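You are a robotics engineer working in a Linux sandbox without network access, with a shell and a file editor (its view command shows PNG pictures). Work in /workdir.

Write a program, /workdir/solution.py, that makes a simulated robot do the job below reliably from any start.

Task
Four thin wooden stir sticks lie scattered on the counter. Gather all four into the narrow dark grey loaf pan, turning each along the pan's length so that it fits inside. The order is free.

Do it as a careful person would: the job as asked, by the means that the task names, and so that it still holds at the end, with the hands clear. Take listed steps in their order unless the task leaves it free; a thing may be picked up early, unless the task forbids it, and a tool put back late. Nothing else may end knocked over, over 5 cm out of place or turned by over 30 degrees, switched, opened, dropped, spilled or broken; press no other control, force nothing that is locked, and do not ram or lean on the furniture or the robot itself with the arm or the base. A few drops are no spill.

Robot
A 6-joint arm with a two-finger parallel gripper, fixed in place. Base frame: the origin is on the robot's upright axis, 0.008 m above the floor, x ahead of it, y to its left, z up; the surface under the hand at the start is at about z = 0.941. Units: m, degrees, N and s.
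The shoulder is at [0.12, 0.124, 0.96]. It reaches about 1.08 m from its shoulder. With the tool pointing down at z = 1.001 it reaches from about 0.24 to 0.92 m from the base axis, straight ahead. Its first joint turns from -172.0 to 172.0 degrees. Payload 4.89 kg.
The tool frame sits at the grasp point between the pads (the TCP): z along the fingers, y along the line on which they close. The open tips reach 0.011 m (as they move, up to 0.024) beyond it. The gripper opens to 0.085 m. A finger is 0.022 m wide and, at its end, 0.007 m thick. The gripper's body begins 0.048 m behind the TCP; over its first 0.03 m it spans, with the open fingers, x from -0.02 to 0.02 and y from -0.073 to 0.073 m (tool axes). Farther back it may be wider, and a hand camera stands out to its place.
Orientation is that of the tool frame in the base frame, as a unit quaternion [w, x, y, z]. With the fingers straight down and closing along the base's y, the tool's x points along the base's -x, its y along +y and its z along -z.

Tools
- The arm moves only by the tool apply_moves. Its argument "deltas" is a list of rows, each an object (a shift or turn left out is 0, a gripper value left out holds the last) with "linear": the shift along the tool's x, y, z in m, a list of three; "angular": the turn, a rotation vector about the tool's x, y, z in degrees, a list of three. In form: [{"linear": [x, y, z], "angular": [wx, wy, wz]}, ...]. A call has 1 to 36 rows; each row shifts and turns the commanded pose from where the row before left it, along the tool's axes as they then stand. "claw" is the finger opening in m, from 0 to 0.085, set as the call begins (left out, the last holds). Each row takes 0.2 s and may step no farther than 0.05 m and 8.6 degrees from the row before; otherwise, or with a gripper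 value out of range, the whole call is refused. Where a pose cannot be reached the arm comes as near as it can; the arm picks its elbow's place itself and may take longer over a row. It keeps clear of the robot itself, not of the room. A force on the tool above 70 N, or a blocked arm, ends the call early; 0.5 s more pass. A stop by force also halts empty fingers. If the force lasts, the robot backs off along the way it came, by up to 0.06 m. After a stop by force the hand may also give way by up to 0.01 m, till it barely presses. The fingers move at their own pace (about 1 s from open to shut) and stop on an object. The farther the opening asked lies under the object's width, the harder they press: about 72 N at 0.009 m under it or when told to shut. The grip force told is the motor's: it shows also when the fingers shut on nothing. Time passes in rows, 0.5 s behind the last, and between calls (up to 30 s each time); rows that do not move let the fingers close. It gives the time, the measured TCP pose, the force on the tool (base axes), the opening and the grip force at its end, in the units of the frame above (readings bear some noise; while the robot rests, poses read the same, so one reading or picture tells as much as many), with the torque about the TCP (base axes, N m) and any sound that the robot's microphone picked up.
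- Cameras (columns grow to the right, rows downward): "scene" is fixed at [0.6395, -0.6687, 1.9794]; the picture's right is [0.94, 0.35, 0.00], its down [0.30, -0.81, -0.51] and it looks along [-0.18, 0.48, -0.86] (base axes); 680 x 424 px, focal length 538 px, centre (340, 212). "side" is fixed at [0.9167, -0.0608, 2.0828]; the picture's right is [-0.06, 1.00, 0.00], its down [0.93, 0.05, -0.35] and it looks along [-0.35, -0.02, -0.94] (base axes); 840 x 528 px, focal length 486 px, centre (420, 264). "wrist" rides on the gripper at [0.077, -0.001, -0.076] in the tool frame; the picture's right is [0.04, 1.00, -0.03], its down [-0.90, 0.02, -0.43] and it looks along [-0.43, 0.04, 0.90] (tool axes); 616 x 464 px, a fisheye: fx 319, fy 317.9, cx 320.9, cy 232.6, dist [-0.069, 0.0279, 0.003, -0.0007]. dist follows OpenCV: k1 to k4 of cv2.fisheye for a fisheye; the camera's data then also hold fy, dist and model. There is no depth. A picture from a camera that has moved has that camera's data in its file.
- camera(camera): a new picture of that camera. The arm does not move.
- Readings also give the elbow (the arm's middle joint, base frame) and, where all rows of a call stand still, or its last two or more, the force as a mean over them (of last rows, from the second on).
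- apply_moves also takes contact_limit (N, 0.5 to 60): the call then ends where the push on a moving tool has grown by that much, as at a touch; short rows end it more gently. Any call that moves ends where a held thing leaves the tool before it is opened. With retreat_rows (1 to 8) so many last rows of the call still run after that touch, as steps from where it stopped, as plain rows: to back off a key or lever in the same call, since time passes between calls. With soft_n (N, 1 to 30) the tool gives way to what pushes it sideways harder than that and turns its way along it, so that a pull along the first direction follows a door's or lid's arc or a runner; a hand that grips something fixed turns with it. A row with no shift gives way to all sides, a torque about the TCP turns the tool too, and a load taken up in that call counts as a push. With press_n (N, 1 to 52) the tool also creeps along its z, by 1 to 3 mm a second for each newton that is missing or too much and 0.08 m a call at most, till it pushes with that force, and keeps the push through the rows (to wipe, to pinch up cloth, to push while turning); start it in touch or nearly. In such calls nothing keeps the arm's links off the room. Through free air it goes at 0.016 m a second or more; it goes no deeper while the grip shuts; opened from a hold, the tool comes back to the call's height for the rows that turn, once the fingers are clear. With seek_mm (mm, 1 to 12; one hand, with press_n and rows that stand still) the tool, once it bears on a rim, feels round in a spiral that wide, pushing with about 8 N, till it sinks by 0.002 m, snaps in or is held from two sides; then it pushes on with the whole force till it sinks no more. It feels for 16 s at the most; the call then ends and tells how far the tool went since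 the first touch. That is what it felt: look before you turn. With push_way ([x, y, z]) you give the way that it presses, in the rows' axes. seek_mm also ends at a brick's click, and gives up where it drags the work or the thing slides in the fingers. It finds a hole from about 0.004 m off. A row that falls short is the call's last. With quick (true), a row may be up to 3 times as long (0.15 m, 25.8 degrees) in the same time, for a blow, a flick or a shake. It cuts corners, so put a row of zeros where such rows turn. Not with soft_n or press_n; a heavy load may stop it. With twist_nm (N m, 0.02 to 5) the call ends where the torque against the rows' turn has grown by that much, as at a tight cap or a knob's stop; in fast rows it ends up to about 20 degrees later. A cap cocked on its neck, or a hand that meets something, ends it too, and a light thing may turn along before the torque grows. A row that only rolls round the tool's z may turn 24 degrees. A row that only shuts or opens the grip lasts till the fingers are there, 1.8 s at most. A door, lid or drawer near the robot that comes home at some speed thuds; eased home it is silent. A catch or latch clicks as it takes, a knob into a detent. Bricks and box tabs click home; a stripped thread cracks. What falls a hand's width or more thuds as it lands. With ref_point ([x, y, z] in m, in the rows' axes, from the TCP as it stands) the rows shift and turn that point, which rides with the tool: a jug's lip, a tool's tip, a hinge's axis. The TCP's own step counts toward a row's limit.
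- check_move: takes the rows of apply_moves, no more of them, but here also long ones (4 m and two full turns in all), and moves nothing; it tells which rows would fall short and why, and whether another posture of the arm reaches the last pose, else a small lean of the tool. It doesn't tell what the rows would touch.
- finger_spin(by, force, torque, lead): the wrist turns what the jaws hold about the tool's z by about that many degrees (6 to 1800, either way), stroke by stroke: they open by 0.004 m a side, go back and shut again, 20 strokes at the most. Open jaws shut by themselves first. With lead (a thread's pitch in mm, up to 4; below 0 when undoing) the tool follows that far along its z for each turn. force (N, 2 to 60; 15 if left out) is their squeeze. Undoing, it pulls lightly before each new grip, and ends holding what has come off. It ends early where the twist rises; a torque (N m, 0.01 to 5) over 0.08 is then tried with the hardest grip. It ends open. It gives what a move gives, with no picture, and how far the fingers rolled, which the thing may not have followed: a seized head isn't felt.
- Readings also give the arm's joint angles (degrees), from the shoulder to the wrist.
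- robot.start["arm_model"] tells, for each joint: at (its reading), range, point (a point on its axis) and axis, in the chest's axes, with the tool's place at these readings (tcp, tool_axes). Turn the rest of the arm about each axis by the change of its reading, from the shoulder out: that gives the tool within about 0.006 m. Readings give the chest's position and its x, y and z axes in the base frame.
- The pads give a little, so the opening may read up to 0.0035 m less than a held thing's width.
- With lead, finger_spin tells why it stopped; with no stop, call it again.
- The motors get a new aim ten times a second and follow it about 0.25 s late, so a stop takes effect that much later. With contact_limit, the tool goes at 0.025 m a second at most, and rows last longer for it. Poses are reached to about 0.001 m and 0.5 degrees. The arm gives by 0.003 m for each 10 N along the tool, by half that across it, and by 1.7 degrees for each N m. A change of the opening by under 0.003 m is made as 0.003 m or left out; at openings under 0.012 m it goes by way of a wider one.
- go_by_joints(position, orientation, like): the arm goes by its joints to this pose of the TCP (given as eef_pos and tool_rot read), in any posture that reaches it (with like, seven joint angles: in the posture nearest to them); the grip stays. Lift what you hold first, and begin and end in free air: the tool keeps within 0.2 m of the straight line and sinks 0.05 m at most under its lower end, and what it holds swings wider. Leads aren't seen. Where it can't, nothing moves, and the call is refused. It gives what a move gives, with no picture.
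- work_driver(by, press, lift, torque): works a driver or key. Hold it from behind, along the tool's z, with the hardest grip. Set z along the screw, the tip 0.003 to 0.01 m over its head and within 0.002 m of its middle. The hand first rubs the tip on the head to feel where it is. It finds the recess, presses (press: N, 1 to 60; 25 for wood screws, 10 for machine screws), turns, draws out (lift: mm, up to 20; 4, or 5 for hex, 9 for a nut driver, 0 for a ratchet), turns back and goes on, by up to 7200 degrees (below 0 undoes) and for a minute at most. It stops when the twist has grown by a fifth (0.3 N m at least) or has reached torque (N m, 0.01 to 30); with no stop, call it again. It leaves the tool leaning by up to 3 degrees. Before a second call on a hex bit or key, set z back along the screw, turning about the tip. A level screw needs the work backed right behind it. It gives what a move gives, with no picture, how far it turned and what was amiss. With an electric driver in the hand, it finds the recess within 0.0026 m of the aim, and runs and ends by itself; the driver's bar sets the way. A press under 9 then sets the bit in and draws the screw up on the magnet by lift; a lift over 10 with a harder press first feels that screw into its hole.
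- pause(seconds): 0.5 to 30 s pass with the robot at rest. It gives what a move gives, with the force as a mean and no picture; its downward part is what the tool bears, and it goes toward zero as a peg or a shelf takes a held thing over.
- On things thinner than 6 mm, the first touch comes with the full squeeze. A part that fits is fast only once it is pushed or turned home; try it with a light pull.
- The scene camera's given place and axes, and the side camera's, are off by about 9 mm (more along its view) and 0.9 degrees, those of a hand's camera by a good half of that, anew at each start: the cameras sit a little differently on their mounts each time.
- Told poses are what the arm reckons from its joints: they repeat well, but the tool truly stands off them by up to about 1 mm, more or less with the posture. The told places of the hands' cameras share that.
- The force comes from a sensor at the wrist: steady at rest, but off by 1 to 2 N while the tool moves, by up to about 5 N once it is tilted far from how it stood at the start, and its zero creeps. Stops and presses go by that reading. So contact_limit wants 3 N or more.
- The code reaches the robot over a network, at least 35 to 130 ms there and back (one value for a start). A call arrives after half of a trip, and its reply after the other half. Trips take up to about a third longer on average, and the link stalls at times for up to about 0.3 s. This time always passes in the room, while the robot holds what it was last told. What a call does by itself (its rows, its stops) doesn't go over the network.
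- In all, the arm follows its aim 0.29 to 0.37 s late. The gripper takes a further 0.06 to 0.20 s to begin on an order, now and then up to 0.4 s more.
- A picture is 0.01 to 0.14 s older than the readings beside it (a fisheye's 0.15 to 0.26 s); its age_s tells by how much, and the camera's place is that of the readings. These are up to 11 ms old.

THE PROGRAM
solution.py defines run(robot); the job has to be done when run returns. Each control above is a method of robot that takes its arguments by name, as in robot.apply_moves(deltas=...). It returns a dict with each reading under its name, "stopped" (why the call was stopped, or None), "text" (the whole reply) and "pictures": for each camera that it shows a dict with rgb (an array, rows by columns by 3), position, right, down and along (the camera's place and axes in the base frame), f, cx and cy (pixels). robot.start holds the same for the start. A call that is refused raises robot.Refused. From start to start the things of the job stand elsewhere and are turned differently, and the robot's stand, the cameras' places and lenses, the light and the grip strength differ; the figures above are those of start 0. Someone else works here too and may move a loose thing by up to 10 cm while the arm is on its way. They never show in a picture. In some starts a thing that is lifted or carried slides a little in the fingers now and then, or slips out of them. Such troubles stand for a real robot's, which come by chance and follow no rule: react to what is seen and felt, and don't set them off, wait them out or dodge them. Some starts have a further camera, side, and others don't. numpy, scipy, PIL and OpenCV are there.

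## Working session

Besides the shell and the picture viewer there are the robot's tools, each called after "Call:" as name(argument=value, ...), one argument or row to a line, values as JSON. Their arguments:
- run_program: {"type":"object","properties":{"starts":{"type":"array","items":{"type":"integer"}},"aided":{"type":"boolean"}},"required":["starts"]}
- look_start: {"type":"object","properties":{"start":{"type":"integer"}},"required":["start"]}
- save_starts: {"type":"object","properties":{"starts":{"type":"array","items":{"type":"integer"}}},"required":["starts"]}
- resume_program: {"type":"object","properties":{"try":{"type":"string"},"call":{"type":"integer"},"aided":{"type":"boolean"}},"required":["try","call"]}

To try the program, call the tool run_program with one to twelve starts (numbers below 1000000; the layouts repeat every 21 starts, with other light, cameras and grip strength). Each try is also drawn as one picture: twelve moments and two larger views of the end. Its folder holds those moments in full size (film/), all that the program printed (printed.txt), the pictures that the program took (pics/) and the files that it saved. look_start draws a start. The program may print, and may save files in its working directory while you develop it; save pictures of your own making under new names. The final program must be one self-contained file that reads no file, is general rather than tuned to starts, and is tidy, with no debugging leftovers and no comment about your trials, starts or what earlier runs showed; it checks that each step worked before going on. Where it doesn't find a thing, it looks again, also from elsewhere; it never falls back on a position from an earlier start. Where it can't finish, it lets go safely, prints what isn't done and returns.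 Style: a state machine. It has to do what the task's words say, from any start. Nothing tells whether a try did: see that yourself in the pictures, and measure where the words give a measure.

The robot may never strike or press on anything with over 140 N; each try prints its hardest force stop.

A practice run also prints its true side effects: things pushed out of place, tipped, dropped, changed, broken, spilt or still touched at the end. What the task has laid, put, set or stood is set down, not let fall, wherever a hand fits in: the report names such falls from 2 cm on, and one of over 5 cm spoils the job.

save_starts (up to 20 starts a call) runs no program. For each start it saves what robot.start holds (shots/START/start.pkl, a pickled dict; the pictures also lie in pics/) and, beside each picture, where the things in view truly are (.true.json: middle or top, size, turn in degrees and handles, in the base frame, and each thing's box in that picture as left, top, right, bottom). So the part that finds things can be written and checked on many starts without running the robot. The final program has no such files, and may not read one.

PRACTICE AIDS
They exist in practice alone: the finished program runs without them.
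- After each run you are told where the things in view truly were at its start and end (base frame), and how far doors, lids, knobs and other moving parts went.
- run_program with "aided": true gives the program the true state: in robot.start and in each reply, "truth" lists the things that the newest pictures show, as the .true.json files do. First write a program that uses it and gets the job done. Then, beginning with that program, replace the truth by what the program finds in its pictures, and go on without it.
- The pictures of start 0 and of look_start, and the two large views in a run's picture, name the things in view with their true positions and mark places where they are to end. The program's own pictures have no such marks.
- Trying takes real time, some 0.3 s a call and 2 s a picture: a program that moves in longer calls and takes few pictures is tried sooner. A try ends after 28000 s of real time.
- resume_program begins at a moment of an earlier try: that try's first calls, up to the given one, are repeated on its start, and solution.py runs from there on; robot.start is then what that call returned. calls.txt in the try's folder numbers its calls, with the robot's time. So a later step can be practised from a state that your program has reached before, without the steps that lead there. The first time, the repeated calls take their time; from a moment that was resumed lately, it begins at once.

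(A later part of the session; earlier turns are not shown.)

```bash
cd /workdir/dev && ls -la && cat mk.sh data.py dbg.py lg.py && wc -l p*_*.py
```

```text
total 11228
drwxr-xr-x 2 agent agent    4096 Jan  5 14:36 .
drwxr-xr-x 7 agent agent    4096 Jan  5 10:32 ..
-rw-r--r-- 1 agent agent    7092 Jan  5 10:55 aided1.py
-rw-r--r-- 1 agent agent     184 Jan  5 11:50 cal0.npy
-rw-r--r-- 1 agent agent     184 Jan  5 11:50 cal1.npy
-rw-r--r-- 1 agent agent     184 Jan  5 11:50 cal10.npy
-rw-r--r-- 1 agent agent     184 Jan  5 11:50 cal12.npy
-rw-r--r-- 1 agent agent     184 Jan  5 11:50 cal13.npy
-rw-r--r-- 1 agent agent     184 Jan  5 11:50 cal14.npy
-rw-r--r-- 1 agent agent     184 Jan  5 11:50 cal16.npy
-rw-r--r-- 1 agent agent     184 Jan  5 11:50 cal17.npy
-rw-r--r-- 1 agent agent     184 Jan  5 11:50 cal19.npy
-rw-r--r-- 1 agent agent     184 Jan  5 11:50 cal2.npy
-rw-r--r-- 1 agent agent     184 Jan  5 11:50 cal3.npy
-rw-r--r-- 1 agent agent     184 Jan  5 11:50 cal4.npy
-rw-r--r-- 1 agent agent     184 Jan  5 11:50 cal5.npy
-rw-r--r-- 1 agent agent     184 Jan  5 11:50 cal6.npy
-rw-r--r-- 1 agent agent     184 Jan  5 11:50 cal8.npy
-rw-r--r-- 1 agent agent     184 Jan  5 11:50 cal9.npy
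-rw-r--r-- 1 agent agent     473 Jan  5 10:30 cmp.py
-rw-r--r-- 1 agent agent    1617 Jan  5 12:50 data.py
-rw-r--r-- 1 agent agent    2830 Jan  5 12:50 dbg.py
-rw-r--r-- 1 agent agent    1729 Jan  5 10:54 hand.py
-rw-r--r-- 1 agent agent     699 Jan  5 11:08 inhand.py
-rw-r--r-- 1 agent agent     830 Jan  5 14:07 lg.py
-rw-r--r-- 1 agent agent  976309 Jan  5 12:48 m.png
-rw-r--r-- 1 agent agent 2757193 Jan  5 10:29 m0.png
-rw-r--r-- 1 agent agent 2702552 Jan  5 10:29 m12.png
-rw-r--r-- 1 agent agent  824716 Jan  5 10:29 m18.png
-rw-r--r-- 1 agent agent  842144 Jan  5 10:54 m2.png
-rw-r--r-- 1 agent agent 2769612 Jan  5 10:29 m6.png
-rwxr-xr-x 1 agent agent     209 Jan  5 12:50 mk.sh
-rw-r--r-- 1 agent agent    1085 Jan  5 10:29 mont.py
-rw-r--r-- 1 agent agent   13477 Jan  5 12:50 p1_geom.py
-rw-r--r-- 1 agent agent    3122 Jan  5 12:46 p2_counter.py
-rw-r--r-- 1 agent agent    5461 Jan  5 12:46 p3_pan.py
-rw-r--r-- 1 agent agent    7378 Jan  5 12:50 p4_sticks.py
-rw-r--r-- 1 agent agent    2131 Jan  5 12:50 p5_space.py
-rw-r--r-- 1 agent agent    5151 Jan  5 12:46 p6_arm.py
-rw-r--r-- 1 agent agent    6416 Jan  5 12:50 p7_plan.py
-rw-r--r-- 1 agent agent   10902 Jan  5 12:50 p8_job.py
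-rw-r--r-- 1 agent agent    1842 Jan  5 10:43 probe_head.py
-rw-r--r-- 1 agent agent     711 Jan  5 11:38 slips.py
-rw-r--r-- 1 agent agent   54038 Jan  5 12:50 sol.py
-rw-r--r-- 1 agent agent   12992 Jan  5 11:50 spots0.npy
-rw-r--r-- 1 agent agent   12416 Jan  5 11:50 spots1.npy
-rw-r--r-- 1 agent agent   13160 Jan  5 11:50 spots10.npy
-rw-r--r-- 1 agent agent   18968 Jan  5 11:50 spots12.npy
-rw-r--r-- 1 agent agent   11888 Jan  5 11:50 spots13.npy
-rw-r--r-- 1 agent agent   19832 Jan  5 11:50 spots14.npy
-rw-r--r-- 1 agent agent   13400 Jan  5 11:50 spots16.npy
-rw-r--r-- 1 agent agent   13184 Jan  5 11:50 spots17.npy
-rw-r--r-- 1 agent agent    9656 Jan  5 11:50 spots19.npy
-rw-r--r-- 1 agent agent   19136 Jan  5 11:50 spots2.npy
-rw-r--r-- 1 agent agent   24032 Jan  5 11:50 spots3.npy
-rw-r--r-- 1 agent agent   15008 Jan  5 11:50 spots4.npy
-rw-r--r-- 1 agent agent   13088 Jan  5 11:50 spots5.npy
-rw-r--r-- 1 agent agent   15584 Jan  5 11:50 spots6.npy
-rw-r--r-- 1 agent agent   17672 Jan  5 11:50 spots8.npy
-rw-r--r-- 1 agent agent   18584 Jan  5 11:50 spots9.npy
-rw-r--r-- 1 agent agent     509 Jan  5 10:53 sumgrip.py
-rw-r--r-- 1 agent agent     464 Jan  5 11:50 t_bare.py
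-rw-r--r-- 1 agent agent     487 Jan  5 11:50 t_cal.py
-rw-r--r-- 1 agent agent     525 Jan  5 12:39 t_held.py
-rw-r--r-- 1 agent agent     588 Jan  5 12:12 t_held2.py
-rw-r--r-- 1 agent agent     409 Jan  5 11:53 t_look.py
-rw-r--r-- 1 agent agent     789 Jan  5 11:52 t_ncc.py
-rw-r--r-- 1 agent agent    1375 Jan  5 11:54 t_ncc2.py
-rw-r--r-- 1 agent agent    1079 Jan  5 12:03 t_pan.py
-rw-r--r-- 1 agent agent     856 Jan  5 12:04 t_pan2.py
-rw-r--r-- 1 agent agent    1652 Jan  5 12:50 t_plan.py
-rw-r--r-- 1 agent agent     723 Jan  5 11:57 t_rim.py
-rw-r--r-- 1 agent agent     860 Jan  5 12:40 t_sp.py
-rw-r--r-- 1 agent agent    1399 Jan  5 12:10 t_st.py
-rw-r--r-- 1 agent agent     509 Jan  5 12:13 t_st2.py
-rw-r--r-- 1 agent agent     619 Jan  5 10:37 tile.py
-rw-r--r-- 1 agent agent    2112 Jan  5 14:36 x_deep.py
-rw-r--r-- 1 agent agent    1768 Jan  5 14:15 x_grip.py
#!/bin/bash
# mk.sh [final|hookfile]
cd /workdir/dev; python -c "import data" || exit 1
if [ "$1" = final ]; then cp sol.py ../solution.py; else cat sol.py dbg.py $1 > ../solution.py; fi; wc -l ../solution.py
import pickle,glob,numpy as np,os,sys,time,cv2
src=''.join(open(f).read() for f in sorted(glob.glob('/workdir/dev/p[0-9]_*.py')))
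open('/workdir/dev/sol.py','w').write(src.rstrip()+'\n')
from sol import *
np.set_printoptions(suppress=True,precision=4,linewidth=200)
RUNS={int(f.split('start')[1]):f for f in sorted(glob.glob('/workdir/runs/006_*')+glob.glob('/workdir/runs/009_*'))}
RUNS=dict(sorted(RUNS.items()))
def load(s,cal=True):
    D=pickle.load(open(RUNS[s]+'/data.pkl','rb')); fix={c:np.zeros(6) for c in('wrist','scene','side')}
    for d in D:
        r=d['read']; q=r['tool_rot']
        tool=(np.array(r['eef_pos']),Rotation.from_quat(q[1:]+q[:1]).as_matrix(),r['gripper_width']) if d['cam']=='wrist' else None
        d['view']=View(d['pic'],fix[d['cam']],tool)
    z=None
    if cal: c=np.load(f'/workdir/dev/cal{s}.npy'); fix['wrist'][:]=c[:6]; z=c[6]
    return D,z
def things(d,name): return [t for t in d['truth'] if t['name']==name]
def show(c): return np.clip(np.exp(c)-8,0,255).astype(np.uint8)[...,::-1].copy()
def tile(ims,cols,name='/workdir/dev/m.png',sc=1):
    ims=[cv2.resize(i,None,fx=sc,fy=sc,interpolation=cv2.INTER_AREA) for i in ims]
    ims=[i if i.ndim==3 else cv2.cvtColor(i,cv2.COLOR_GRAY2BGR) for i in ims]
    while len(ims)%cols: ims.append(ims[0]*0)
    cv2.imwrite(name,np.vstack([np.hstack(ims[i:i+cols]) for i in range(0,len(ims),cols)]))

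def counter_of(s,D,z):
    V=[d['view'] for d in D if d['cam']=='wrist' and d['tag'] in('up','survey')]
    spots=np.load(f'/workdir/dev/spots{s}.npy'); spots[:,2]=z
    return Counter(z,V,spots),V
from dataclasses import replace


# ======== development wrapper (not part of the final file)
import pickle as _pk, time as _tm, traceback as _tb, functools as _ft
np.set_printoptions(suppress=True, precision=4, linewidth=250)
_run = run
def run(robot):
    LOG = open('log.txt', 'w'); data = []; S = {'state': 'start', 'seq': []}
    def log(*a): LOG.write(' '.join(map(str, a)) + '\n'); LOG.flush()
    send, look = Arm.send, Arm.look
    def send2(self, rows, **o):
        ok = send(self, rows, **o); r = self.reading
        log('   t%.1f n%d' % (r['time'], len(rows)), o, self.pose, 'F', r['ft_force'], 'w', r['gripper_width'], r['grasp_force'], 'j7', r['joint angles'][-1], (r['stopped'] or '')[-60:], [l for l in r['text'].split('\n') if 'heard' in l or 'short' in l])
        return ok
    def look2(self):
        v = look(self); log('   pic', len(data))
        data.append(dict(tag=S['state'], pic=v.data, tool=v.tool, fix=v.fix.copy(), z=S['job'].counter and S['job'].counter.z, pan=S['job'].plan and vars(S['job'].plan.pan).copy()))
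        return v
    Arm.send, Arm.look = send2, look2
    def wrap_state(f):
        @_ft.wraps(f)
        def g(self):
            S['state'] = f.__name__; S['job'] = self; S['seq'].append(f.__name__); log(f.__name__.upper()); t = _tm.process_time()
            if 'HOOK' in globals(): HOOK(self, f.__name__, log)
            n = f(self)
            log('   -> cpu %.1f' % (_tm.process_time() - t), 'z', self.counter and round(self.counter.z, 4), *(('pan', self.plan.pan.centre, round(self.plan.pan.angle / DEG, 1), round(self.plan.pan.length, 4), 'L', round(self.plan.stick_length, 4)) if self.plan else ()), 'wait', len(self.waiting), 'placed', self.placed,
                *(('stick', self.stick.middle, self.stick.free, 'grasp', self.grasp.pose, 'reach %.4f cost %.2f' % (self.grasp.reach, self.grasp.cost)) if self.grasp and self.stick else ()), 'wood %.0f' % (self.wood_seen * 1e6), len(getattr(self, 'crossings', [])))
            return n
        return g
    import inspect as _in, re as _re
    for name in STATES:
        if hasattr(Job, name): setattr(Job, name, wrap_state(getattr(Job, name)))
    try: _run(robot)
    except Exception: print(_tb.format_exc()[-900:])
    finally:
        j = S.get('job')
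        seq = ' '.join(S['seq']).replace('find_counter survey choose feel_counter', 'INIT').replace('choose approach descend grip slide carry aim lower release inspect', 'OK')
        print(seq)
        _pk.dump(dict(views=data, heights=j.plan and j.plan.space.heights.astype(np.float16), counter=j.counter and dict(z=j.counter.z, colour=j.counter.colour, edge_distance=j.counter.edge_distance)), open('data.pkl', 'wb'))
STATES = 'find_counter survey feel_counter choose approach descend grip slide carry aim lower release inspect search_stick search_pan rake fetch_from_rim set_aside'.split()
import sys,re,glob
f=sorted(glob.glob('/workdir/runs/*_start%s/log.txt'%sys.argv[1]))[-1]; a,b=map(float,sys.argv[2:4]); t=0; prev=''
only=sys.argv[4].upper().split(',') if len(sys.argv)>4 else None
for l in open(f):
    m=re.match(r'   t([\d.]+)',l)
    if m: t=float(m[1])
    if l[:1].isupper(): prev=l.strip()
    if a<=t<=b and (not only or prev in only):
        l=re.sub(r' +',' ',l).replace('{} ','').replace('[]','').replace("'",'').replace('contact_limit','cl'); l=re.sub(r' j7 \S+','',l)
        l=re.sub(r'ose now lies.*tool got','STOP',l); l=re.sub(r'(\.\d{4})\d+',r'\1',l)
        if l.startswith(' ->'): l=(re.sub(r'-> cpu.*? wait','-> wait',l) if prev in('CHOOSE','APPROACH','AIM','INSPECT') else l if prev in('SURVEY','FEEL_COUNTER','SEARCH_PAN') else '')
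        print(prev+' ' if l[:1].isupper() else l,end='')
  308 p1_geom.py
   61 p2_counter.py
  107 p3_pan.py
  154 p4_sticks.py
   39 p5_space.py
  119 p6_arm.py
  117 p7_plan.py
  248 p8_job.py
   32 probe_head.py
 1185 total
```

```bash
cd /workdir/dev && cat p1_geom.py p2_counter.py p3_pan.py
```

```text
"""Gather the four stir sticks into the loaf pan.

The hand camera surveys the counter and calibrates itself on its texture. From these pictures the
program finds the sticks, the pan and the free space. A state machine then takes one stick after
the other, and checks each step by a picture or by the grip before it goes on.
Lengths are in metres, angles in radians, places in the base frame.
"""
import collections
import itertools
from dataclasses import dataclass
from functools import cached_property

import cv2
import numpy as np
from scipy import ndimage, optimize
from scipy.spatial.transform import Rotation

STICK_COUNT = 4
STICK_LENGTHS = (0.15, 0.24)    # shortest and longest stick that is believed
STICK_SLENDERNESS = 0.031       # width over length
STICK_TOP = 0.002               # height of a lying stick's outline over the counter

PAN_LENGTHS = (0.195, 0.21, 0.225, 0.24)
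PAN_WIDTH, PAN_HEIGHT = 0.5, 0.318      # as shares of the length at the rim
PAN_FLOOR, PAN_MOUTH = 0.893, 0.971     # inner length at the floor and at the rim, likewise
RIM_GLEAM = 0.0017              # the rim's bright lip makes the pan look smaller by this
PAN_SUPPORT = 0.45              # share of the rim that has to show where it is expected

WORKSPACE_CENTRE, WORKSPACE_HALF = (0.4, 0.0), 0.9
TRAVEL_HEIGHT = 0.35            # fingertips over the counter, above what stands on it
LOOK_HEIGHT = 0.16              # from here the hand camera sees a whole stick
OVER_RIM = 0.018                # a carried stick passes the pan's rim by this
OPEN, STRADDLE = 0.03, 0.02     # finger openings for looking and for going down around a stick
MIN_SPOTS = 50                  # of the counter's grain, on which the views have to agree
MAX_VISITS = {"survey": 4, "search_pan": 8, "search_stick": 10}

SHOULDER = np.array([0.06, 0.0, 0.96])      # where the first two joints' axes meet
UPPER_ARM, FOREARM, FULL_STRETCH = 0.425, 0.392, 0.81
WRIST_SIDE, WRIST_BACK, WRIST_UP = 0.134, 0.1, 0.2655     # forearm's end from the fingertips
TIP = 0.0235                    # from the TCP to the nearly shut fingertips
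CAMERA_AHEAD = 0.077
# The hand as upright cylinders: ahead, sideways, underside over the fingertips, radius.
HAND = np.array([(0, side * y, z, radius) for side in (-1, 1)
                 for y, z, radius in ((0.006, 0, 0.012), (0.016, 0.025, 0.014), (0.024, 0.045, 0.02),
                                      (0.043, 0.072, 0.022))]
                + [(0, 0, 0.08, 0.045), (-0.04, 0, 0.085, 0.022), (0.055, 0, 0.085, 0.027),
                   (0.088, 0, 0.085, 0.027)])

UP = np.array([0.0, 0.0, 1.0])
DEG = np.pi / 180
MAX_TWIST = 160 * DEG           # of the last joint
# Rings of viewpoints (distance from the shoulder, twist); a repeated survey takes the other set.
SURVEYS = (((0.4, 0), (0.7, 110 * DEG)), ((0.48, -60 * DEG), (0.76, -120 * DEG)))


# ---------------------------------------------------------------- geometry

def wrap(angle, period=2 * np.pi):
    return (angle + period / 2) % period - period / 2


def heading(angle):
    """Level unit vector(s) of that direction."""
    return np.stack([np.cos(angle), np.sin(angle), np.zeros_like(angle, dtype=float)], -1)


def bearing(vector):
    return np.arctan2(vector[..., 1], vector[..., 0])


def norm(vector):
    return np.linalg.norm(vector, axis=-1)


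def unit(vector):
    return vector / norm(vector)[..., None]


def at_height(point, z):
    return np.array([point[0], point[1], z])


def disc(radius):
    size = 2 * int(round(radius)) + 1
    return cv2.getStructuringElement(cv2.MORPH_ELLIPSE, (size, size))


def grow(mask, radius):
    return cv2.dilate(mask.astype(np.uint8), disc(radius)) > 0


def shrink(mask, radius):
    return cv2.erode(mask.astype(np.uint8), disc(radius)) > 0


def opened(mask, radius):
    return grow(shrink(mask, radius), radius)


def closed(mask, radius):
    return shrink(grow(mask, radius), radius)


def blur(image, sigma):
    return cv2.GaussianBlur(image.astype(np.float32), (0, 0), sigma)


def depth_within(mask, grid):
    """Distance of each cell from the mask's border, negative outside the mask."""
    inside, outside = (cv2.distanceTransform(m.astype(np.uint8), cv2.DIST_L2, 5) for m in (mask, ~mask))
    return grid.cell * np.clip(inside - outside, -grid.size, grid.size)


class Grid:
    """A level square raster: columns run along x, rows along y."""

    def __init__(self, centre, half, cell):
        self.cell = cell
        self.size = int(round(2 * half / cell))
        self.origin = np.asarray(centre[:2], float) - half

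    def points(self, z):
        rows, cols = np.indices((self.size, self.size))
        return self.place(cols, rows, z)

    def place(self, col, row, z):
        x, y = self.origin[0] + col * self.cell, self.origin[1] + row * self.cell
        return np.stack([x, y, np.full(np.shape(x), z)], -1)

    def index(self, points):
        """Column and row of points."""
        return (np.asarray(points)[..., :2] - self.origin) / self.cell

    def cells(self, points):
        """Rows and columns of the cells nearest to points."""
        index = np.clip(self.index(points).round().astype(int), 0, self.size - 1)
        return index[..., 1], index[..., 0]

    def read(self, image, points):
        return image[self.cells(points)]

    def hull(self, points):
        """Mask of the convex hull of points."""
        mask = np.zeros((self.size, self.size), np.uint8)
        cv2.fillConvexPoly(mask, cv2.convexHull(self.index(points).round().astype(np.int32)), 1)
        return mask > 0


# ---------------------------------------------------------------- cameras

class View:
    """One picture. `fix` (turn, then shift, in camera axes) corrects the camera's told pose; all
    views of a camera share that array. `tool` is the tool's pose and opening for the hand camera."""

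    def __init__(self, picture, fix, tool=None):
        self.data = picture
        self.fix = fix
        self.tool = tool
        self.told_position = np.array(picture["position"], float)
        self.told_axes = np.column_stack([picture[k] for k in ("right", "down", "along")])
        self.colour = np.log(np.asarray(picture["rgb"], np.float32) + 8)

    @property
    def position(self):
        return self.told_position + self.told_axes @ self.fix[3:]

    @property
    def axes(self):
        return self.told_axes @ Rotation.from_rotvec(self.fix[:3]).as_matrix()

    def project(self, points):
        lens = self.data
        x, y, z = np.moveaxis(((points - self.position) @ self.axes).astype(np.float32), -1, 0)
        if lens.get("model") == "fisheye":
            radius = np.hypot(x, y) + 1e-9
            angle = np.arctan2(radius, z)
            k1, k2, k3, k4 = map(float, lens["dist"])
            a2 = angle * angle
            scale = angle * (1 + a2 * (k1 + a2 * (k2 + a2 * (k3 + a2 * k4)))) / radius
        else:
            scale = 1 / np.maximum(z, 1e-3)
        return (np.float32(lens["cx"] + lens["f"] * scale * x),
                np.float32(lens["cy"] + lens.get("fy", lens["f"]) * scale * y))

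    @cached_property
    def usable(self):
        """Pixels that show the room, not the lens's dark corners or the fingers."""
        height, width = self.colour.shape[:2]
        if self.tool is None:
            return np.ones((height, width), np.uint8)
        mask = np.zeros((height, width), np.uint8)
        cv2.circle(mask, (int(self.data["cx"]), int(self.data["cy"])), int(0.49 * width), 1, -1)
        tcp, axes, opening = self.tool
        gap = opening / 2
        tip = TIP - 0.013 * (opening / 0.085) ** 2.5
        # Cross-sections along a finger: half its width, inner y, outer y, z.
        sections = [(0.012, gap - 0.0005, gap + 0.009, tip + 0.001),
                    (0.013, gap - 0.0005, gap + 0.018, tip - 0.034),
                    (0.02, gap - 0.0005, gap + 0.034, tip - 0.044),
                    (0.021, 0.004, 0.08, -0.075)]
        parts = [[(sx * x, side * y, z) for x, *ys, z in pair for y in ys for sx in (-1, 1)]
                 for side in (-1, 1) for pair in zip(sections, sections[1:])]
        parts.append(list(itertools.product((-0.04, 0.022), (-0.04, 0.04), (-0.062, -0.08))))
        for corners in parts:
            pixels = np.column_stack(self.project(tcp + np.array(corners) @ axes.T))
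            cv2.fillConvexPoly(mask, cv2.convexHull(pixels.round().astype(np.int32)), 0)
        return mask

    def sample(self, points):
        """Log colour at a two-dimensional array of points, and where it is valid."""
        u, v = self.project(points)
        colour = cv2.remap(self.colour, u, v, cv2.INTER_LINEAR, borderMode=cv2.BORDER_REPLICATE)
        return colour, cv2.remap(self.usable, u, v, cv2.INTER_NEAREST) > 0

    def steepness(self, points):
        """How fast the picture's colour changes where it shows the points, per pixel."""
        smooth = blur(self.colour, 1.3)
        slopes = [cv2.Sobel(smooth, cv2.CV_32F, *order, scale=1 / 8) for order in ((1, 0), (0, 1))]
        steepest = cv2.dilate(np.hypot(*slopes).max(-1), disc(1))
        return cv2.remap(steepest, *self.project(points), cv2.INTER_LINEAR)

    def cast(self, points, z):
        """Where the sight lines through points meet the height z."""
        rays = points - self.position
        return self.position + rays * (z - self.position[2]) / rays[..., 2:]


def texture(view, grid, z):
    """The fine pattern that a view shows on a level, at even contrast."""
    points = grid.points(z)
    colour, valid = view.sample(points)
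    grey = colour.mean(-1)
    detail = blur(grey, 0.9) - blur(grey, 2.5)
    valid = shrink(valid, 2) & (unit(view.position - points)[..., 2] > 0.45)
    return valid * detail / np.sqrt(blur(detail ** 2, 2) + 3e-6), valid


def counter_level(views):
    """Height of the level on which neighbouring views agree best."""
    grid = Grid(np.mean([view.position + 0.4 * view.axes[:, 2] for view in views], 0), 0.35, 0.003)
    levels = min(view.position[2] for view in views) - np.arange(0.25, 0.75, 0.006)
    scores = []
    for z in levels:
        pairs = itertools.pairwise(texture(view, grid, z) for view in views)
        scores.append(sum((a * b).sum() / ((in_a & in_b).sum() + 2000) for (a, in_a), (b, in_b) in pairs))
    return levels[np.argmax(scores - ndimage.uniform_filter1d(scores, 15))]


def match_patches(views, grid, z, reach):
    """Spots whose pattern shows in two views, with both views' numbers and rays (camera axes)."""
    half = 16
    maps = [texture(view, grid, z) for view in views]
    spots = range(half + reach, grid.size - half - reach, 24)
    matches = []
    for row, col in itertools.product(spots, spots):
        patch = np.s_[row - half:row + half, col - half:col + half]
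        around = np.s_[row - half - reach:row + half + reach, col - half - reach:col + half + reach]
        spot = grid.place(col, row, z)
        seeing = [i for i, (_, valid) in enumerate(maps) if valid[patch].all()]
        seeing = sorted(seeing, key=lambda i: norm(views[i].position - spot))[:4]
        for i, j in itertools.combinations(seeing, 2):
            score = cv2.matchTemplate(maps[j][0][around], maps[i][0][patch], cv2.TM_CCOEFF_NORMED)
            _, best, _, (x, y) = cv2.minMaxLoc(score)
            if best < 0.35 or not (0 < x < 2 * reach and 0 < y < 2 * reach):
                continue
            shift = [(a - c) / (2 * (a - 2 * b + c) - 1e-9)
                     for a, b, c in (score[y, x - 1:x + 2], score[y - 1:y + 2, x])]
            cv2.circle(score, (x, y), 3, 0, -1)
            if score.max() < 0.8 * best:
                other = grid.place(col + x - reach + shift[0], row + y - reach + shift[1], z)
                matches.append((spot, i, (spot - views[i].position) @ views[i].axes,
                                j, (other - views[j].position) @ views[j].axes))
    return matches


def calibrate(views, z, z_doubt):
    """Adjust the views' shared fix until they agree on the counter's pattern.
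    Returns the counter's height and the spots on which they agree."""
    grid = Grid(WORKSPACE_CENTRE, WORKSPACE_HALF, 0.002)
    fix = views[0].fix
    prior = np.r_[np.zeros(6), z]
    doubt = np.array([0.6 * DEG] * 3 + [0.004] * 3 + [z_doubt])
    unknowns, agreeing = np.r_[fix, z], np.zeros((0, 3))
    for reach in (16, 5):
        matches = match_patches(views, grid, unknowns[6], reach)
        if len(matches) < 20:
            break
        places, first, first_rays, second, second_rays = map(np.array, zip(*matches))

        def misses(guess):
            fix[:] = guess[:6]
            origins = np.array([view.position for view in views])
            axes = np.array([view.axes for view in views])
            spots = []
            for index, rays in ((first, first_rays), (second, second_rays)):
                rays = np.einsum("nij,nj->ni", axes[index], rays)
                spots.append(origins[index] + rays * (guess[6] - origins[index, 2:]) / rays[:, 2:])
            return (spots[0] - spots[1])[:, :2]

        for tolerance in (0.02, 0.008, 0.003, 0.0015, 0.001, 0.001):
            weight = 1 / (1 + (norm(misses(unknowns))[:, None] / tolerance) ** 2) / (2 * tolerance)
            unknowns = optimize.least_squares(
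                lambda guess: np.r_[(weight * misses(guess)).ravel(), (guess - prior) / doubt],
                unknowns, x_scale=0.005).x
        agreeing = places[norm(misses(unknowns)) < 0.0015]
    return unknowns[6], agreeing


# ---------------------------------------------------------------- the counter

def hue(colour):
    """Red over green and green over blue, which light and shade hardly change."""
    return colour[..., :2] - colour[..., 1:]


def glaring(colour):
    return colour[..., 0] > np.log(240)


class Counter:
    """The counter's height, colour and extent, and where each view shows it bare."""

    def __init__(self, z, views, spots):
        self.z = z
        self.views = views
        self.grid = Grid(WORKSPACE_CENTRE, WORKSPACE_HALF, 0.004)
        samples = [view.sample(spots[None]) for view in views]
        self.colour = np.median(np.concatenate([colour[valid] for colour, valid in samples]), 0)
        self.bare_in_view = self.find_bare()
        labels = ndimage.label(closed(np.any(self.bare_in_view, 0), 3))[0]
        areas = np.bincount(labels.ravel(), labels.ravel() > 0)
        self.bare = (areas > 0.15 * areas.max())[labels]
        self.edge_distance = depth_within(grow(self.grid.hull(self.grid.points(z)[self.bare]), 1), self.grid)

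    def resembles(self, colour):
        """Whether colours could be the counter's, in light or in shade."""
        red, blue = np.moveaxis(hue(colour) - hue(self.colour), -1, 0)
        light = colour[..., 1] - self.colour[1]
        tint_fits = glaring(colour) | (abs(red - 0.6 * blue) < 0.13)
        return (light > -1.1) & (abs(blue + 0.06) < 0.25) & tint_fits

    def darkness(self, colour):
        """From -1 for the counter's brightness to 1 for colours that are far darker."""
        return np.clip((self.colour.max() - colour.max(-1)) / 0.4 - 1.2, -1, 1)

    def find_bare(self):
        """A view shows bare counter where it is plain, the colour fits, and another view shows
        the same grain. Glare hides the grain, but counts if it lies amid bare counter."""
        fine = Grid(WORKSPACE_CENTRE, WORKSPACE_HALF, self.grid.cell / 2)
        grains = [texture(view, fine, self.z)[0] for view in self.views]
        samples = [view.sample(self.grid.points(self.z)) for view in self.views]
        plains = [valid & self.resembles(colour) & (view.steepness(self.grid.points(self.z)) < 0.02)
                  for view, (colour, valid) in zip(self.views, samples)]
        agreement = np.zeros((len(grains), self.grid.size, self.grid.size), np.float32)
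        for i, j in itertools.combinations(range(len(grains)), 2):
            both = plains[i] & plains[j]
            shared = blur(both * cv2.pyrDown(grains[i] * grains[j]), 5) / np.sqrt(blur(both, 5) + 0.05)
            agreement[[i, j]] = np.maximum(agreement[[i, j]], shared)
        masks = []
        for (colour, _), plain, shared in zip(samples, plains, agreement):
            possible = opened(plain & ((shared > 0.2) | grow(glaring(colour), 2)), 2)
            masks.append(ndimage.binary_propagation(shrink(possible & (shared > 0.33), 3), mask=possible))
        return masks

    def carries(self, points, margin=0.0):
        """Whether points lie over the counter, farther than the margin from its edge."""
        return self.grid.read(self.edge_distance, points) > margin


# ---------------------------------------------------------------- the pan

@dataclass
class Pan:
    centre: np.ndarray          # on the counter
    angle: float
    length: float

    @property
    def rim_z(self):
        return self.centre[2] + PAN_HEIGHT * self.length

    @property
    def axes(self):
        return np.array([heading(self.angle), heading(self.angle + np.pi / 2), UP])

    @property
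    def half_size(self):
        return self.length / 2 * np.array([1, PAN_WIDTH])

    def outside(self, points):
        """How far points lie outside the rim, seen from above; negative within."""
        return (abs((points - self.centre) @ self.axes[:2].T) - self.half_size).max(-1)

    def corners(self):
        box = itertools.product((-0.5, 0.5), (-PAN_WIDTH / 2, PAN_WIDTH / 2), (0, PAN_HEIGHT))
        return self.centre + self.length * np.array(list(box)) @ self.axes

    def rim_pieces(self):
        """Middles and outward normals of short straight pieces of the rim."""
        sides = [(x, s * PAN_WIDTH / 2, PAN_HEIGHT, 0, s, 0)
                 for s in (-1, 1) for x in np.linspace(-0.4, 0.4, 9)]
        ends = [(s / 2, y, PAN_HEIGHT, s, 0, 0) for s in (-1, 1) for y in np.linspace(-0.16, 0.16, 5)]
        middles, normals = np.hsplit(np.array(sides + ends), 2)
        return self.centre + (self.length * middles - RIM_GLEAM * normals) @ self.axes, normals @ self.axes


def rim_edges(view, pan, reach):
    """For the rim pieces that stand against the background in a view: the spots where dark
    turns to light, the pieces' normals, and whether there is such an edge at all."""
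    middles, normals = pan.rim_pieces()
    offsets = np.arange(-reach - 0.003, reach + 0.0031, 0.0005)
    sideways = np.linspace(-0.006, 0.006, 7)[:, None] * np.cross(normals, UP)[:, None]
    points = (middles[:, None] + sideways)[:, :, None] + offsets[:, None] * normals[:, None, None]
    colour, valid = view.sample(points.reshape(-1, len(offsets), 3))
    light = np.exp(colour.max(-1) / 2).reshape(points.shape[:3]).mean(1)
    valid = shrink(valid, 3).reshape(points.shape[:3])[:, 3]
    rise = valid * ndimage.gaussian_filter1d(light, 2, axis=1, order=1)
    rise *= np.exp(-(offsets / reach) ** 2) * (abs(offsets) <= reach)
    shown = valid[:, len(offsets) // 2] & ((unit(view.position - middles) * normals).sum(-1) < 0.15)
    spots = middles + offsets[rise.argmax(1), None] * normals
    return spots[shown], normals[shown], rise.max(1)[shown] > 0.15


def fit_pan(views, pan, reaches, resize=False):
    """Fit a pan to the rim edges near it. Returns it and, for its right side, its ends and its
    left side, the share of the rim that backs it (NaN where no view shows that part)."""
    for reach in reaches:
        spots, normals, found = map(np.concatenate, zip(*(rim_edges(v, pan, reach) for v in views)))
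        radius = abs(normals @ pan.axes[:2].T) @ pan.half_size
        gaps = ((spots - pan.centre) * normals).sum(-1) - radius + RIM_GLEAM
        lever = np.cross(spots - pan.centre, normals)[:, 2]
        effect = np.column_stack([normals[:, :2], lever / pan.length, resize * radius / pan.length])
        change = np.zeros(4)
        for tolerance in reach * np.array([1, 0.5, 0.3, 0.3]):
            weighted = effect.T * found / (1 + ((gaps - effect @ change) / tolerance) ** 2) ** 2
            change = np.linalg.solve(weighted @ effect + 0.1 * np.eye(4), weighted @ gaps)
        pan = Pan(pan.centre + at_height(change, 0), pan.angle + change[2] / pan.length,
                  pan.length + change[3])
    backing = found & (abs(gaps - effect @ change) < 0.002)
    side = np.round(normals @ pan.axes[1])
    return pan, np.array([backing[side == s].mean() if (side == s).sum() > 2 else np.nan for s in (-1, 0, 1)])


def follow_pan(view, pan):
    """The pan as a view shows it, if it is still about where it was."""
    pan, support = fit_pan([view], pan, (0.008, 0.004))
    return pan if (support > PAN_SUPPORT).sum() >= max(2, np.isfinite(support).sum()) else None


def find_pan(views, counter, length=None):
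    """Look for a dark rectangle on the counter whose rim fits the pan's shape."""
    grid = Grid(WORKSPACE_CENTRE, WORKSPACE_HALF, 0.006)
    points = grid.points(counter.z + PAN_HEIGHT * PAN_LENGTHS[0])
    votes, weights = 0, 0.01
    for view in views:
        colour, valid = view.sample(points)
        weight = valid * unit(view.position - points)[..., 2] ** 4
        votes += weight * counter.darkness(colour)
        weights += weight
    darkness = (votes / weights * counter.carries(points)).astype(np.float32)

    guesses = []
    stencil = Grid((0, 0), 0.165, grid.cell).points(0)
    for size, angle in itertools.product([length] if length else PAN_LENGTHS, np.arange(0, 180, 10) * DEG):
        outside = Pan(np.zeros(3), angle, size).outside(stencil)
        body, border = outside < 0, (outside > 0) & (outside < 0.025)
        score = cv2.filter2D(darkness, -1, body / body.sum() - 0.6 * border / border.sum())
        _, best, _, cell = cv2.minMaxLoc(score)
        guesses.append((best, Pan(grid.place(*cell, counter.z), angle, size)))
    guesses.sort(key=lambda guess: -guess[0])
    fits = [fit_pan(views, guess, (0.03, 0.02, 0.01, 0.005, 0.004), resize=not length)
            for _, guess in guesses[:6]]
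    fits = [(pan, support) for pan, support in fits if (support > PAN_SUPPORT).all()]
    return max(fits, key=lambda fit: fit[1].sum())[0] if fits else None
```

```bash
cd /workdir/dev && cat p4_sticks.py p5_space.py p6_arm.py
```

```text
# ---------------------------------------------------------------- the sticks

@dataclass
class Stick:
    ends: np.ndarray            # two points
    free: np.ndarray            # per end: whether it shows, rather than running out of sight

    @property
    def middle(self):
        return self.ends.mean(0)

    @property
    def direction(self):
        return unit(self.ends[1] - self.ends[0])

    @property
    def length(self):
        return norm(self.ends[1] - self.ends[0])

    def along(self, points):
        return (points - self.middle) @ self.direction

    def beside(self, points):
        return (points - self.middle) @ np.cross(UP, self.direction)

    def distance(self, points):
        return np.hypot(np.maximum(abs(self.along(points)) - self.length / 2, 0), self.beside(points))

    def overlaps(self, other, tolerance=0.008):
        """Whether both could be stretches of one and the same stick."""
        longer, shorter = (self, other) if self.length > other.length else (other, self)
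        return (abs(longer.beside(shorter.ends)).max() < tolerance
                and abs(longer.along(shorter.middle)) < (longer.length + shorter.length) / 2)

    def completed(self, length, viewpoint):
        """The stick at its true length, which is made up at the end that is less sure."""
        doubtful = ~self.free
        if self.free.all() and abs(length - self.length) > 0.006:
            doubtful[norm(self.ends - viewpoint).argmax()] = True
        share = doubtful / doubtful.sum() if doubtful.any() else np.full(2, 0.5)
        return Stick(self.ends + np.outer((length - self.length) * share * (-1, 1), self.direction), self.free)


def woodiness(colour):
    """Red over blue: higher on the sticks than on the counter or in the pan."""
    return colour[..., 0] - colour[..., 2]


def follow_line(view, guess, counter):
    """One refinement of a thin wooden line near a guess. Returns it, as far as the view shows it,
    and the share of it that has the counter on both sides."""
    along, across = np.arange(-250, 251) / 1000, np.arange(-16, 17) / 1000
    left = np.cross(UP, guess.direction)
    colour, valid = view.sample(guess.middle + along[:, None, None] * guess.direction + across[:, None] * left)
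    colour = ndimage.gaussian_filter(colour, (1.5, 1, 0))
    centre, flanks = colour[:, 16], colour[:, [8, 24]]
    valid = valid[:, [10, 22]].all(1)
    wood = woodiness(colour)
    ridge = wood[:, 8:-8] - np.maximum(wood[:, :-16], wood[:, 16:])
    excess = wood[:, 14:19].max(1) - woodiness(flanks).min(1)

    known = valid & (abs(along) < guess.length / 2)
    if known.sum() < 30 or np.median(ridge[known].max(1)) < 0.08:
        return None, 0.0
    contrast = np.median(excess[known])
    tint = hue(centre) - np.median(hue(centre)[known], 0)
    present = valid & (excess > contrast / 2) & (tint[:, 0] < 0.2) & (tint[:, 1] > -0.25)
    runs = ndimage.label(ndimage.binary_closing(ndimage.binary_opening(present, iterations=3), iterations=4))[0]
    body = np.flatnonzero((runs > 0) & (runs == np.bincount(runs[known], runs[known] > 0).argmax()))
    if len(body) < 40:
        return None, 0.0

    weights = np.clip(ridge[body] - 0.3 * contrast, 1e-6, None)
    line = np.polyfit(along[body], weights @ across[8:-8] / weights.sum(1), 1, w=np.sqrt(weights.sum(1)))
    span = along[body[[0, -1]]]
    ends = guess.middle + np.outer(span, guess.direction) + np.outer(np.polyval(line, span), left)
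    beyond = np.clip([body[0] - np.arange(3, 9), body[-1] + np.arange(3, 9)], 0, len(along) - 1)
    free = (valid & counter.resembles(centre))[beyond].mean(1) > 0.6
    on_counter = counter.resembles(flanks).all(1) & (np.ptp(flanks, axis=1).max(1) < 0.3)
    return Stick(ends, free), on_counter[body].mean()


def trace_stick(view, stick, counter):
    """The stretch of stick that a view shows on the counter close to an expected one."""
    for _ in range(3):
        stick, on_counter = follow_line(view, stick, counter)
        if stick is None:
            return None
    return stick if on_counter > 0.35 and counter.carries(stick.ends, 0.03).any() else None


def sticks_in_view(view, counter, pan):
    """All stretches of stick that one view shows on the counter, outside the pan."""
    grid = Grid(view.position, min(2 * (view.position[2] - counter.z), 0.6), 0.002)
    z = counter.z + STICK_TOP
    points = grid.points(z)
    colour, valid = view.sample(points)
    thin = cv2.morphologyEx(blur(woodiness(colour), 0.8), cv2.MORPH_TOPHAT, disc(4)) > 0.1
    mask = (thin & shrink(valid, 2) & (blur(counter.resembles(colour), 4) > 0.4)
            & counter.carries(points, 0.01) & (pan.outside(view.cast(points, pan.rim_z)) > 0))
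    lines = cv2.HoughLinesP(mask.astype(np.uint8), 1, DEG, 20, minLineLength=25, maxLineGap=3)
    found = []
    for line in [] if lines is None else lines.reshape(-1, 2, 2):
        guess = Stick(grid.place(*line.T, z), np.zeros(2, bool))
        if not any(guess.overlaps(stick) for stick in found):
            stick = trace_stick(view, guess, counter)
            if stick and not any(stick.overlaps(other) for other in found):
                found.append(stick)
    return [stick for stick in found if 0.06 < stick.length < STICK_LENGTHS[1]]


def find_sticks(views, counter, pan):
    """The sticks on which at least two views agree, the best attested first."""
    groups = []
    sightings = [stick for view in views for stick in sticks_in_view(view, counter, pan)]
    for stick in sorted(sightings, key=lambda stick: -stick.length):
        for group in groups:
            if group[0].overlaps(stick, 0.006):
                group.append(stick)
                break
        else:
            groups.append([stick])
    sticks = []
    for group in sorted(groups, key=len, reverse=True):
        whole = [stick for stick in group if stick.free.all() and stick.length > STICK_LENGTHS[0]]
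        if len(group) >= 2 and group[0].length > 0.1:
            sticks.append(whole[len(whole) // 2] if whole else group[0])
    return sticks


def held_reach(view, expected):
    """How far the held stick reaches ahead of the fingers; as expected, if its end doesn't show."""
    tcp, axes, _ = view.tool
    ahead, across = expected + np.arange(-0.025, 0.03, 0.0005), np.array([-0.0006, 0, 0.0006])
    top = tcp + (TIP - 0.003) * axes[:, 2]
    colour, valid = view.sample(top + ahead[:, None, None] * axes[:, 0] + across[:, None] * axes[:, 1])
    steps = valid.all(1) * norm(ndimage.gaussian_filter1d(colour.mean(1), 1.5, axis=0, order=1))
    edges = np.flatnonzero((steps > 0.03) & (steps == ndimage.maximum_filter1d(steps, 9)))
    return ahead[edges[0]] if len(edges) else expected


def wood_in_pan(view, pan):
    """From a view straight into the pan: the area of wood in it, and where wood crosses its rim."""
    grid = Grid(pan.centre, 0.6 * pan.length, 0.001)
    points = grid.points(pan.rim_z)
    colour, valid = view.sample(points)
    depth = -pan.outside(points)
    inside = opened(valid & (depth > 0.0045), 8)
    woodier, lighter = (cv2.morphologyEx(np.where(inside, blur(image, 1), np.float32(9)), cv2.MORPH_TOPHAT, disc(13))
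                        for image in (woodiness(colour), colour[..., 0]))
    wood = opened(inside & (woodier > 0.2) & (woodier + lighter > 0.5), 1)
    return wood.sum() * grid.cell ** 2, points[wood & (depth < 0.006)]


# ---------------------------------------------------------------- free space

class Space:
    """How high things stand on the counter. A place is free if some view looks through it onto
    the bare counter; the pan, which may move, is known by its shape instead."""

    LEVELS = np.arange(0, 0.33, 0.01)

    def __init__(self, counter, pan):
        self.counter = counter
        self.grid = grid = counter.grid
        points = grid.points(counter.z)
        free = np.zeros((len(self.LEVELS), grid.size, grid.size), bool)
        for view, bare in zip(counter.views, counter.bare_in_view):
            colour, valid = view.sample(points)
            dark = valid & (counter.darkness(colour) > 0) & grid.hull(view.cast(pan.corners(), counter.z))
            empty = closed(bare | ndimage.binary_fill_holes(dark), 4).astype(np.uint8)
            foot = grid.index(view.position)
            for layer, height in zip(free, self.LEVELS):
                scale = 1 - height / (view.position[2] - counter.z)
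                if scale > 0.1:
                    shrinking = np.column_stack([scale * np.eye(2), (1 - scale) * foot])
                    layer |= cv2.warpAffine(empty, shrinking, empty.shape, flags=cv2.INTER_NEAREST) > 0
        standing = opened(~free[1] & counter.carries(points, 0.012) & (pan.outside(points) > 0.01), 2)
        self.heights = np.zeros(standing.shape)
        for layer, height in zip(free[1:], self.LEVELS[1:]):
            standing = opened(grow(standing, 1 if height < 0.045 else 0) & ~layer, 1)
            self.heights[standing] = height + 0.005
        self.room = np.array([depth_within(self.heights <= h, grid) for h in (*self.LEVELS, np.inf)])

    def clearance(self, points, pan=None):
        """Level distance from points to anything that reaches up to their height."""
        level = np.clip((points[..., 2] - self.counter.z) / 0.01, 0, len(self.LEVELS)).astype(int)
        room = self.room[(level, *self.grid.cells(points))]
        if pan is None:
            return room
        return np.where(points[..., 2] < pan.rim_z + 0.005, np.minimum(room, pan.outside(points)), room)


# ---------------------------------------------------------------- the arm
# A pose is x, y, z of the fingertips and the yaw of the hand's camera side. The fingers point
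# down, and lean outward only as far as the arm's reach demands.

def arm_bearing(points):
    """Direction of the arm's plane when the hand is at these points."""
    offset = points[..., :2] - SHOULDER[:2]
    return bearing(offset) - np.arcsin(WRIST_SIDE / np.maximum(norm(offset), 0.2))


def pose_at(points, z, yaw):
    neutral = arm_bearing(points) + np.pi
    return np.stack(np.broadcast_arrays(points[..., 0], points[..., 1], z, neutral + wrap(yaw - neutral)), -1)


def raised(poses, z):
    poses = np.array(poses)
    poses[..., 2] = z
    return poses


def twist(poses):
    return poses[..., 3] - arm_bearing(poses) - np.pi


def wrist(poses, lean=0.0):
    """How far the forearm's end is out from the shoulder, and above it."""
    offset = poses[..., :3] - SHOULDER
    out = (offset * heading(arm_bearing(poses))).sum(-1)
    return (out - WRIST_UP * np.sin(lean) - WRIST_BACK * np.cos(lean),
            offset[..., 2] + WRIST_UP * np.cos(lean) - WRIST_BACK * np.sin(lean))


def lean(poses):
    leans = np.arange(0, 50, 0.25) * DEG
    too_far = np.hypot(*wrist(poses[..., None, :], leans[:-1])) > FULL_STRETCH
    return leans[too_far.sum(-1)]


def tool_turns(poses):
    across = heading(arm_bearing(poses) - np.pi / 2)
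    return (Rotation.from_rotvec(lean(poses)[:, None] * across) * Rotation.from_rotvec(poses[:, 3:] * UP)
            * Rotation.from_rotvec([np.pi, 0, 0]))


def body(poses):
    """Hand and arm as upright cylinders: the middles of their undersides, and their radii."""
    tip, yaw = poses[..., None, :3], poses[..., None, 3]
    hand = tip + HAND[:, :1] * heading(yaw) + HAND[:, 1:2] * heading(yaw + np.pi / 2) + HAND[:, 2:3] * UP
    out, up = wrist(poses)
    span = np.clip(np.hypot(out, up), 0.1, FULL_STRETCH)
    slope = np.arctan2(up, out) + np.arccos((span ** 2 + UPPER_ARM ** 2 - FOREARM ** 2) / (2 * span * UPPER_ARM))
    ahead = heading(arm_bearing(poses))
    aside = WRIST_SIDE * np.cross(UP, ahead)
    elbow = UPPER_ARM * (np.cos(slope)[..., None] * ahead + np.sin(slope)[..., None] * UP)
    end = out[..., None] * ahead + up[..., None] * UP
    links = ([share * elbow + aside for share in (0.6, 0.8, 1)] + list(np.linspace(elbow, end, 5))
             + [end + aside, end + aside + WRIST_BACK * ahead])
    arm = SHOULDER + np.stack(links, -2) - 0.065 * UP
    return np.concatenate([hand, arm], -2), np.r_[HAND[:, 3], [0.055] * len(links)]


class Arm:
    """Moves the robot from pose to pose and keeps its latest readings."""

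    def __init__(self, robot):
        self.robot = robot
        self.reading = robot.start
        self.camera_fix = np.zeros(6)

    @property
    def turn(self):
        return Rotation.from_quat(np.roll(self.reading["tool_rot"], -1))

    @property
    def pose(self):
        ahead, _, down = self.turn.as_matrix().T
        level = ahead + ahead[2] * (down - UP) / (1 - down[2])
        tip = self.reading["eef_pos"] + TIP * down
        return pose_at(tip, tip[2], bearing(level))

    @property
    def holding(self):
        lost = "left the tool" in (self.reading["stopped"] or "")
        return not lost and self.reading["grasp_force"] > 2 and 0.002 < self.reading["gripper_width"] < 0.009

    def send(self, rows, **options):
        self.reading = self.robot.apply_moves(deltas=rows, **options)
        return not self.reading["stopped"]

    def go(self, *poses, step=0.04, **options):
        """Go straight from pose to pose. Returns whether nothing stopped the arm."""
        places, turns = [np.array(self.reading["eef_pos"])], [self.turn]
        for start, goal in itertools.pairwise((self.pose, *poses)):
            way = np.linspace(start, goal, 400)
            turn = tool_turns(way)
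            place = way[:, :3] - TIP * turn.apply(UP)
            effort = np.cumsum(np.maximum(norm(np.diff(place, axis=0)) / step,
                                          (turn[:-1].inv() * turn[1:]).magnitude() / (7 * DEG)))
            marks = np.linspace(0, effort[-1], int(effort[-1]) + 2)[1:]
            for index in np.searchsorted(effort, marks, side="right"):
                places.append(place[index])
                turns.append(turn[index])
        rows = [{"linear": turns[i].inv().apply(places[i + 1] - places[i]).tolist(),
                 "angular": (turns[i].inv() * turns[i + 1]).as_rotvec(degrees=True).tolist()}
                for i in range(len(places) - 1)]
        rows += [{"linear": [0, 0, 0]}] * 2
        return all(self.send(rows[i:i + 36], **options) for i in range(0, len(rows), 36))

    def fingers(self, opening, press=0.0):
        """Set the opening while the hand advances along the fingers by `press`."""
        self.send([{"linear": [0, 0, press]}], claw=float(opening))

    def look(self):
        picture = self.robot.camera(camera="wrist")["pictures"]["wrist"]
        tool = (np.array(self.reading["eef_pos"]), self.turn.as_matrix(), self.reading["gripper_width"])
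        return View(picture, self.camera_fix, tool)
```

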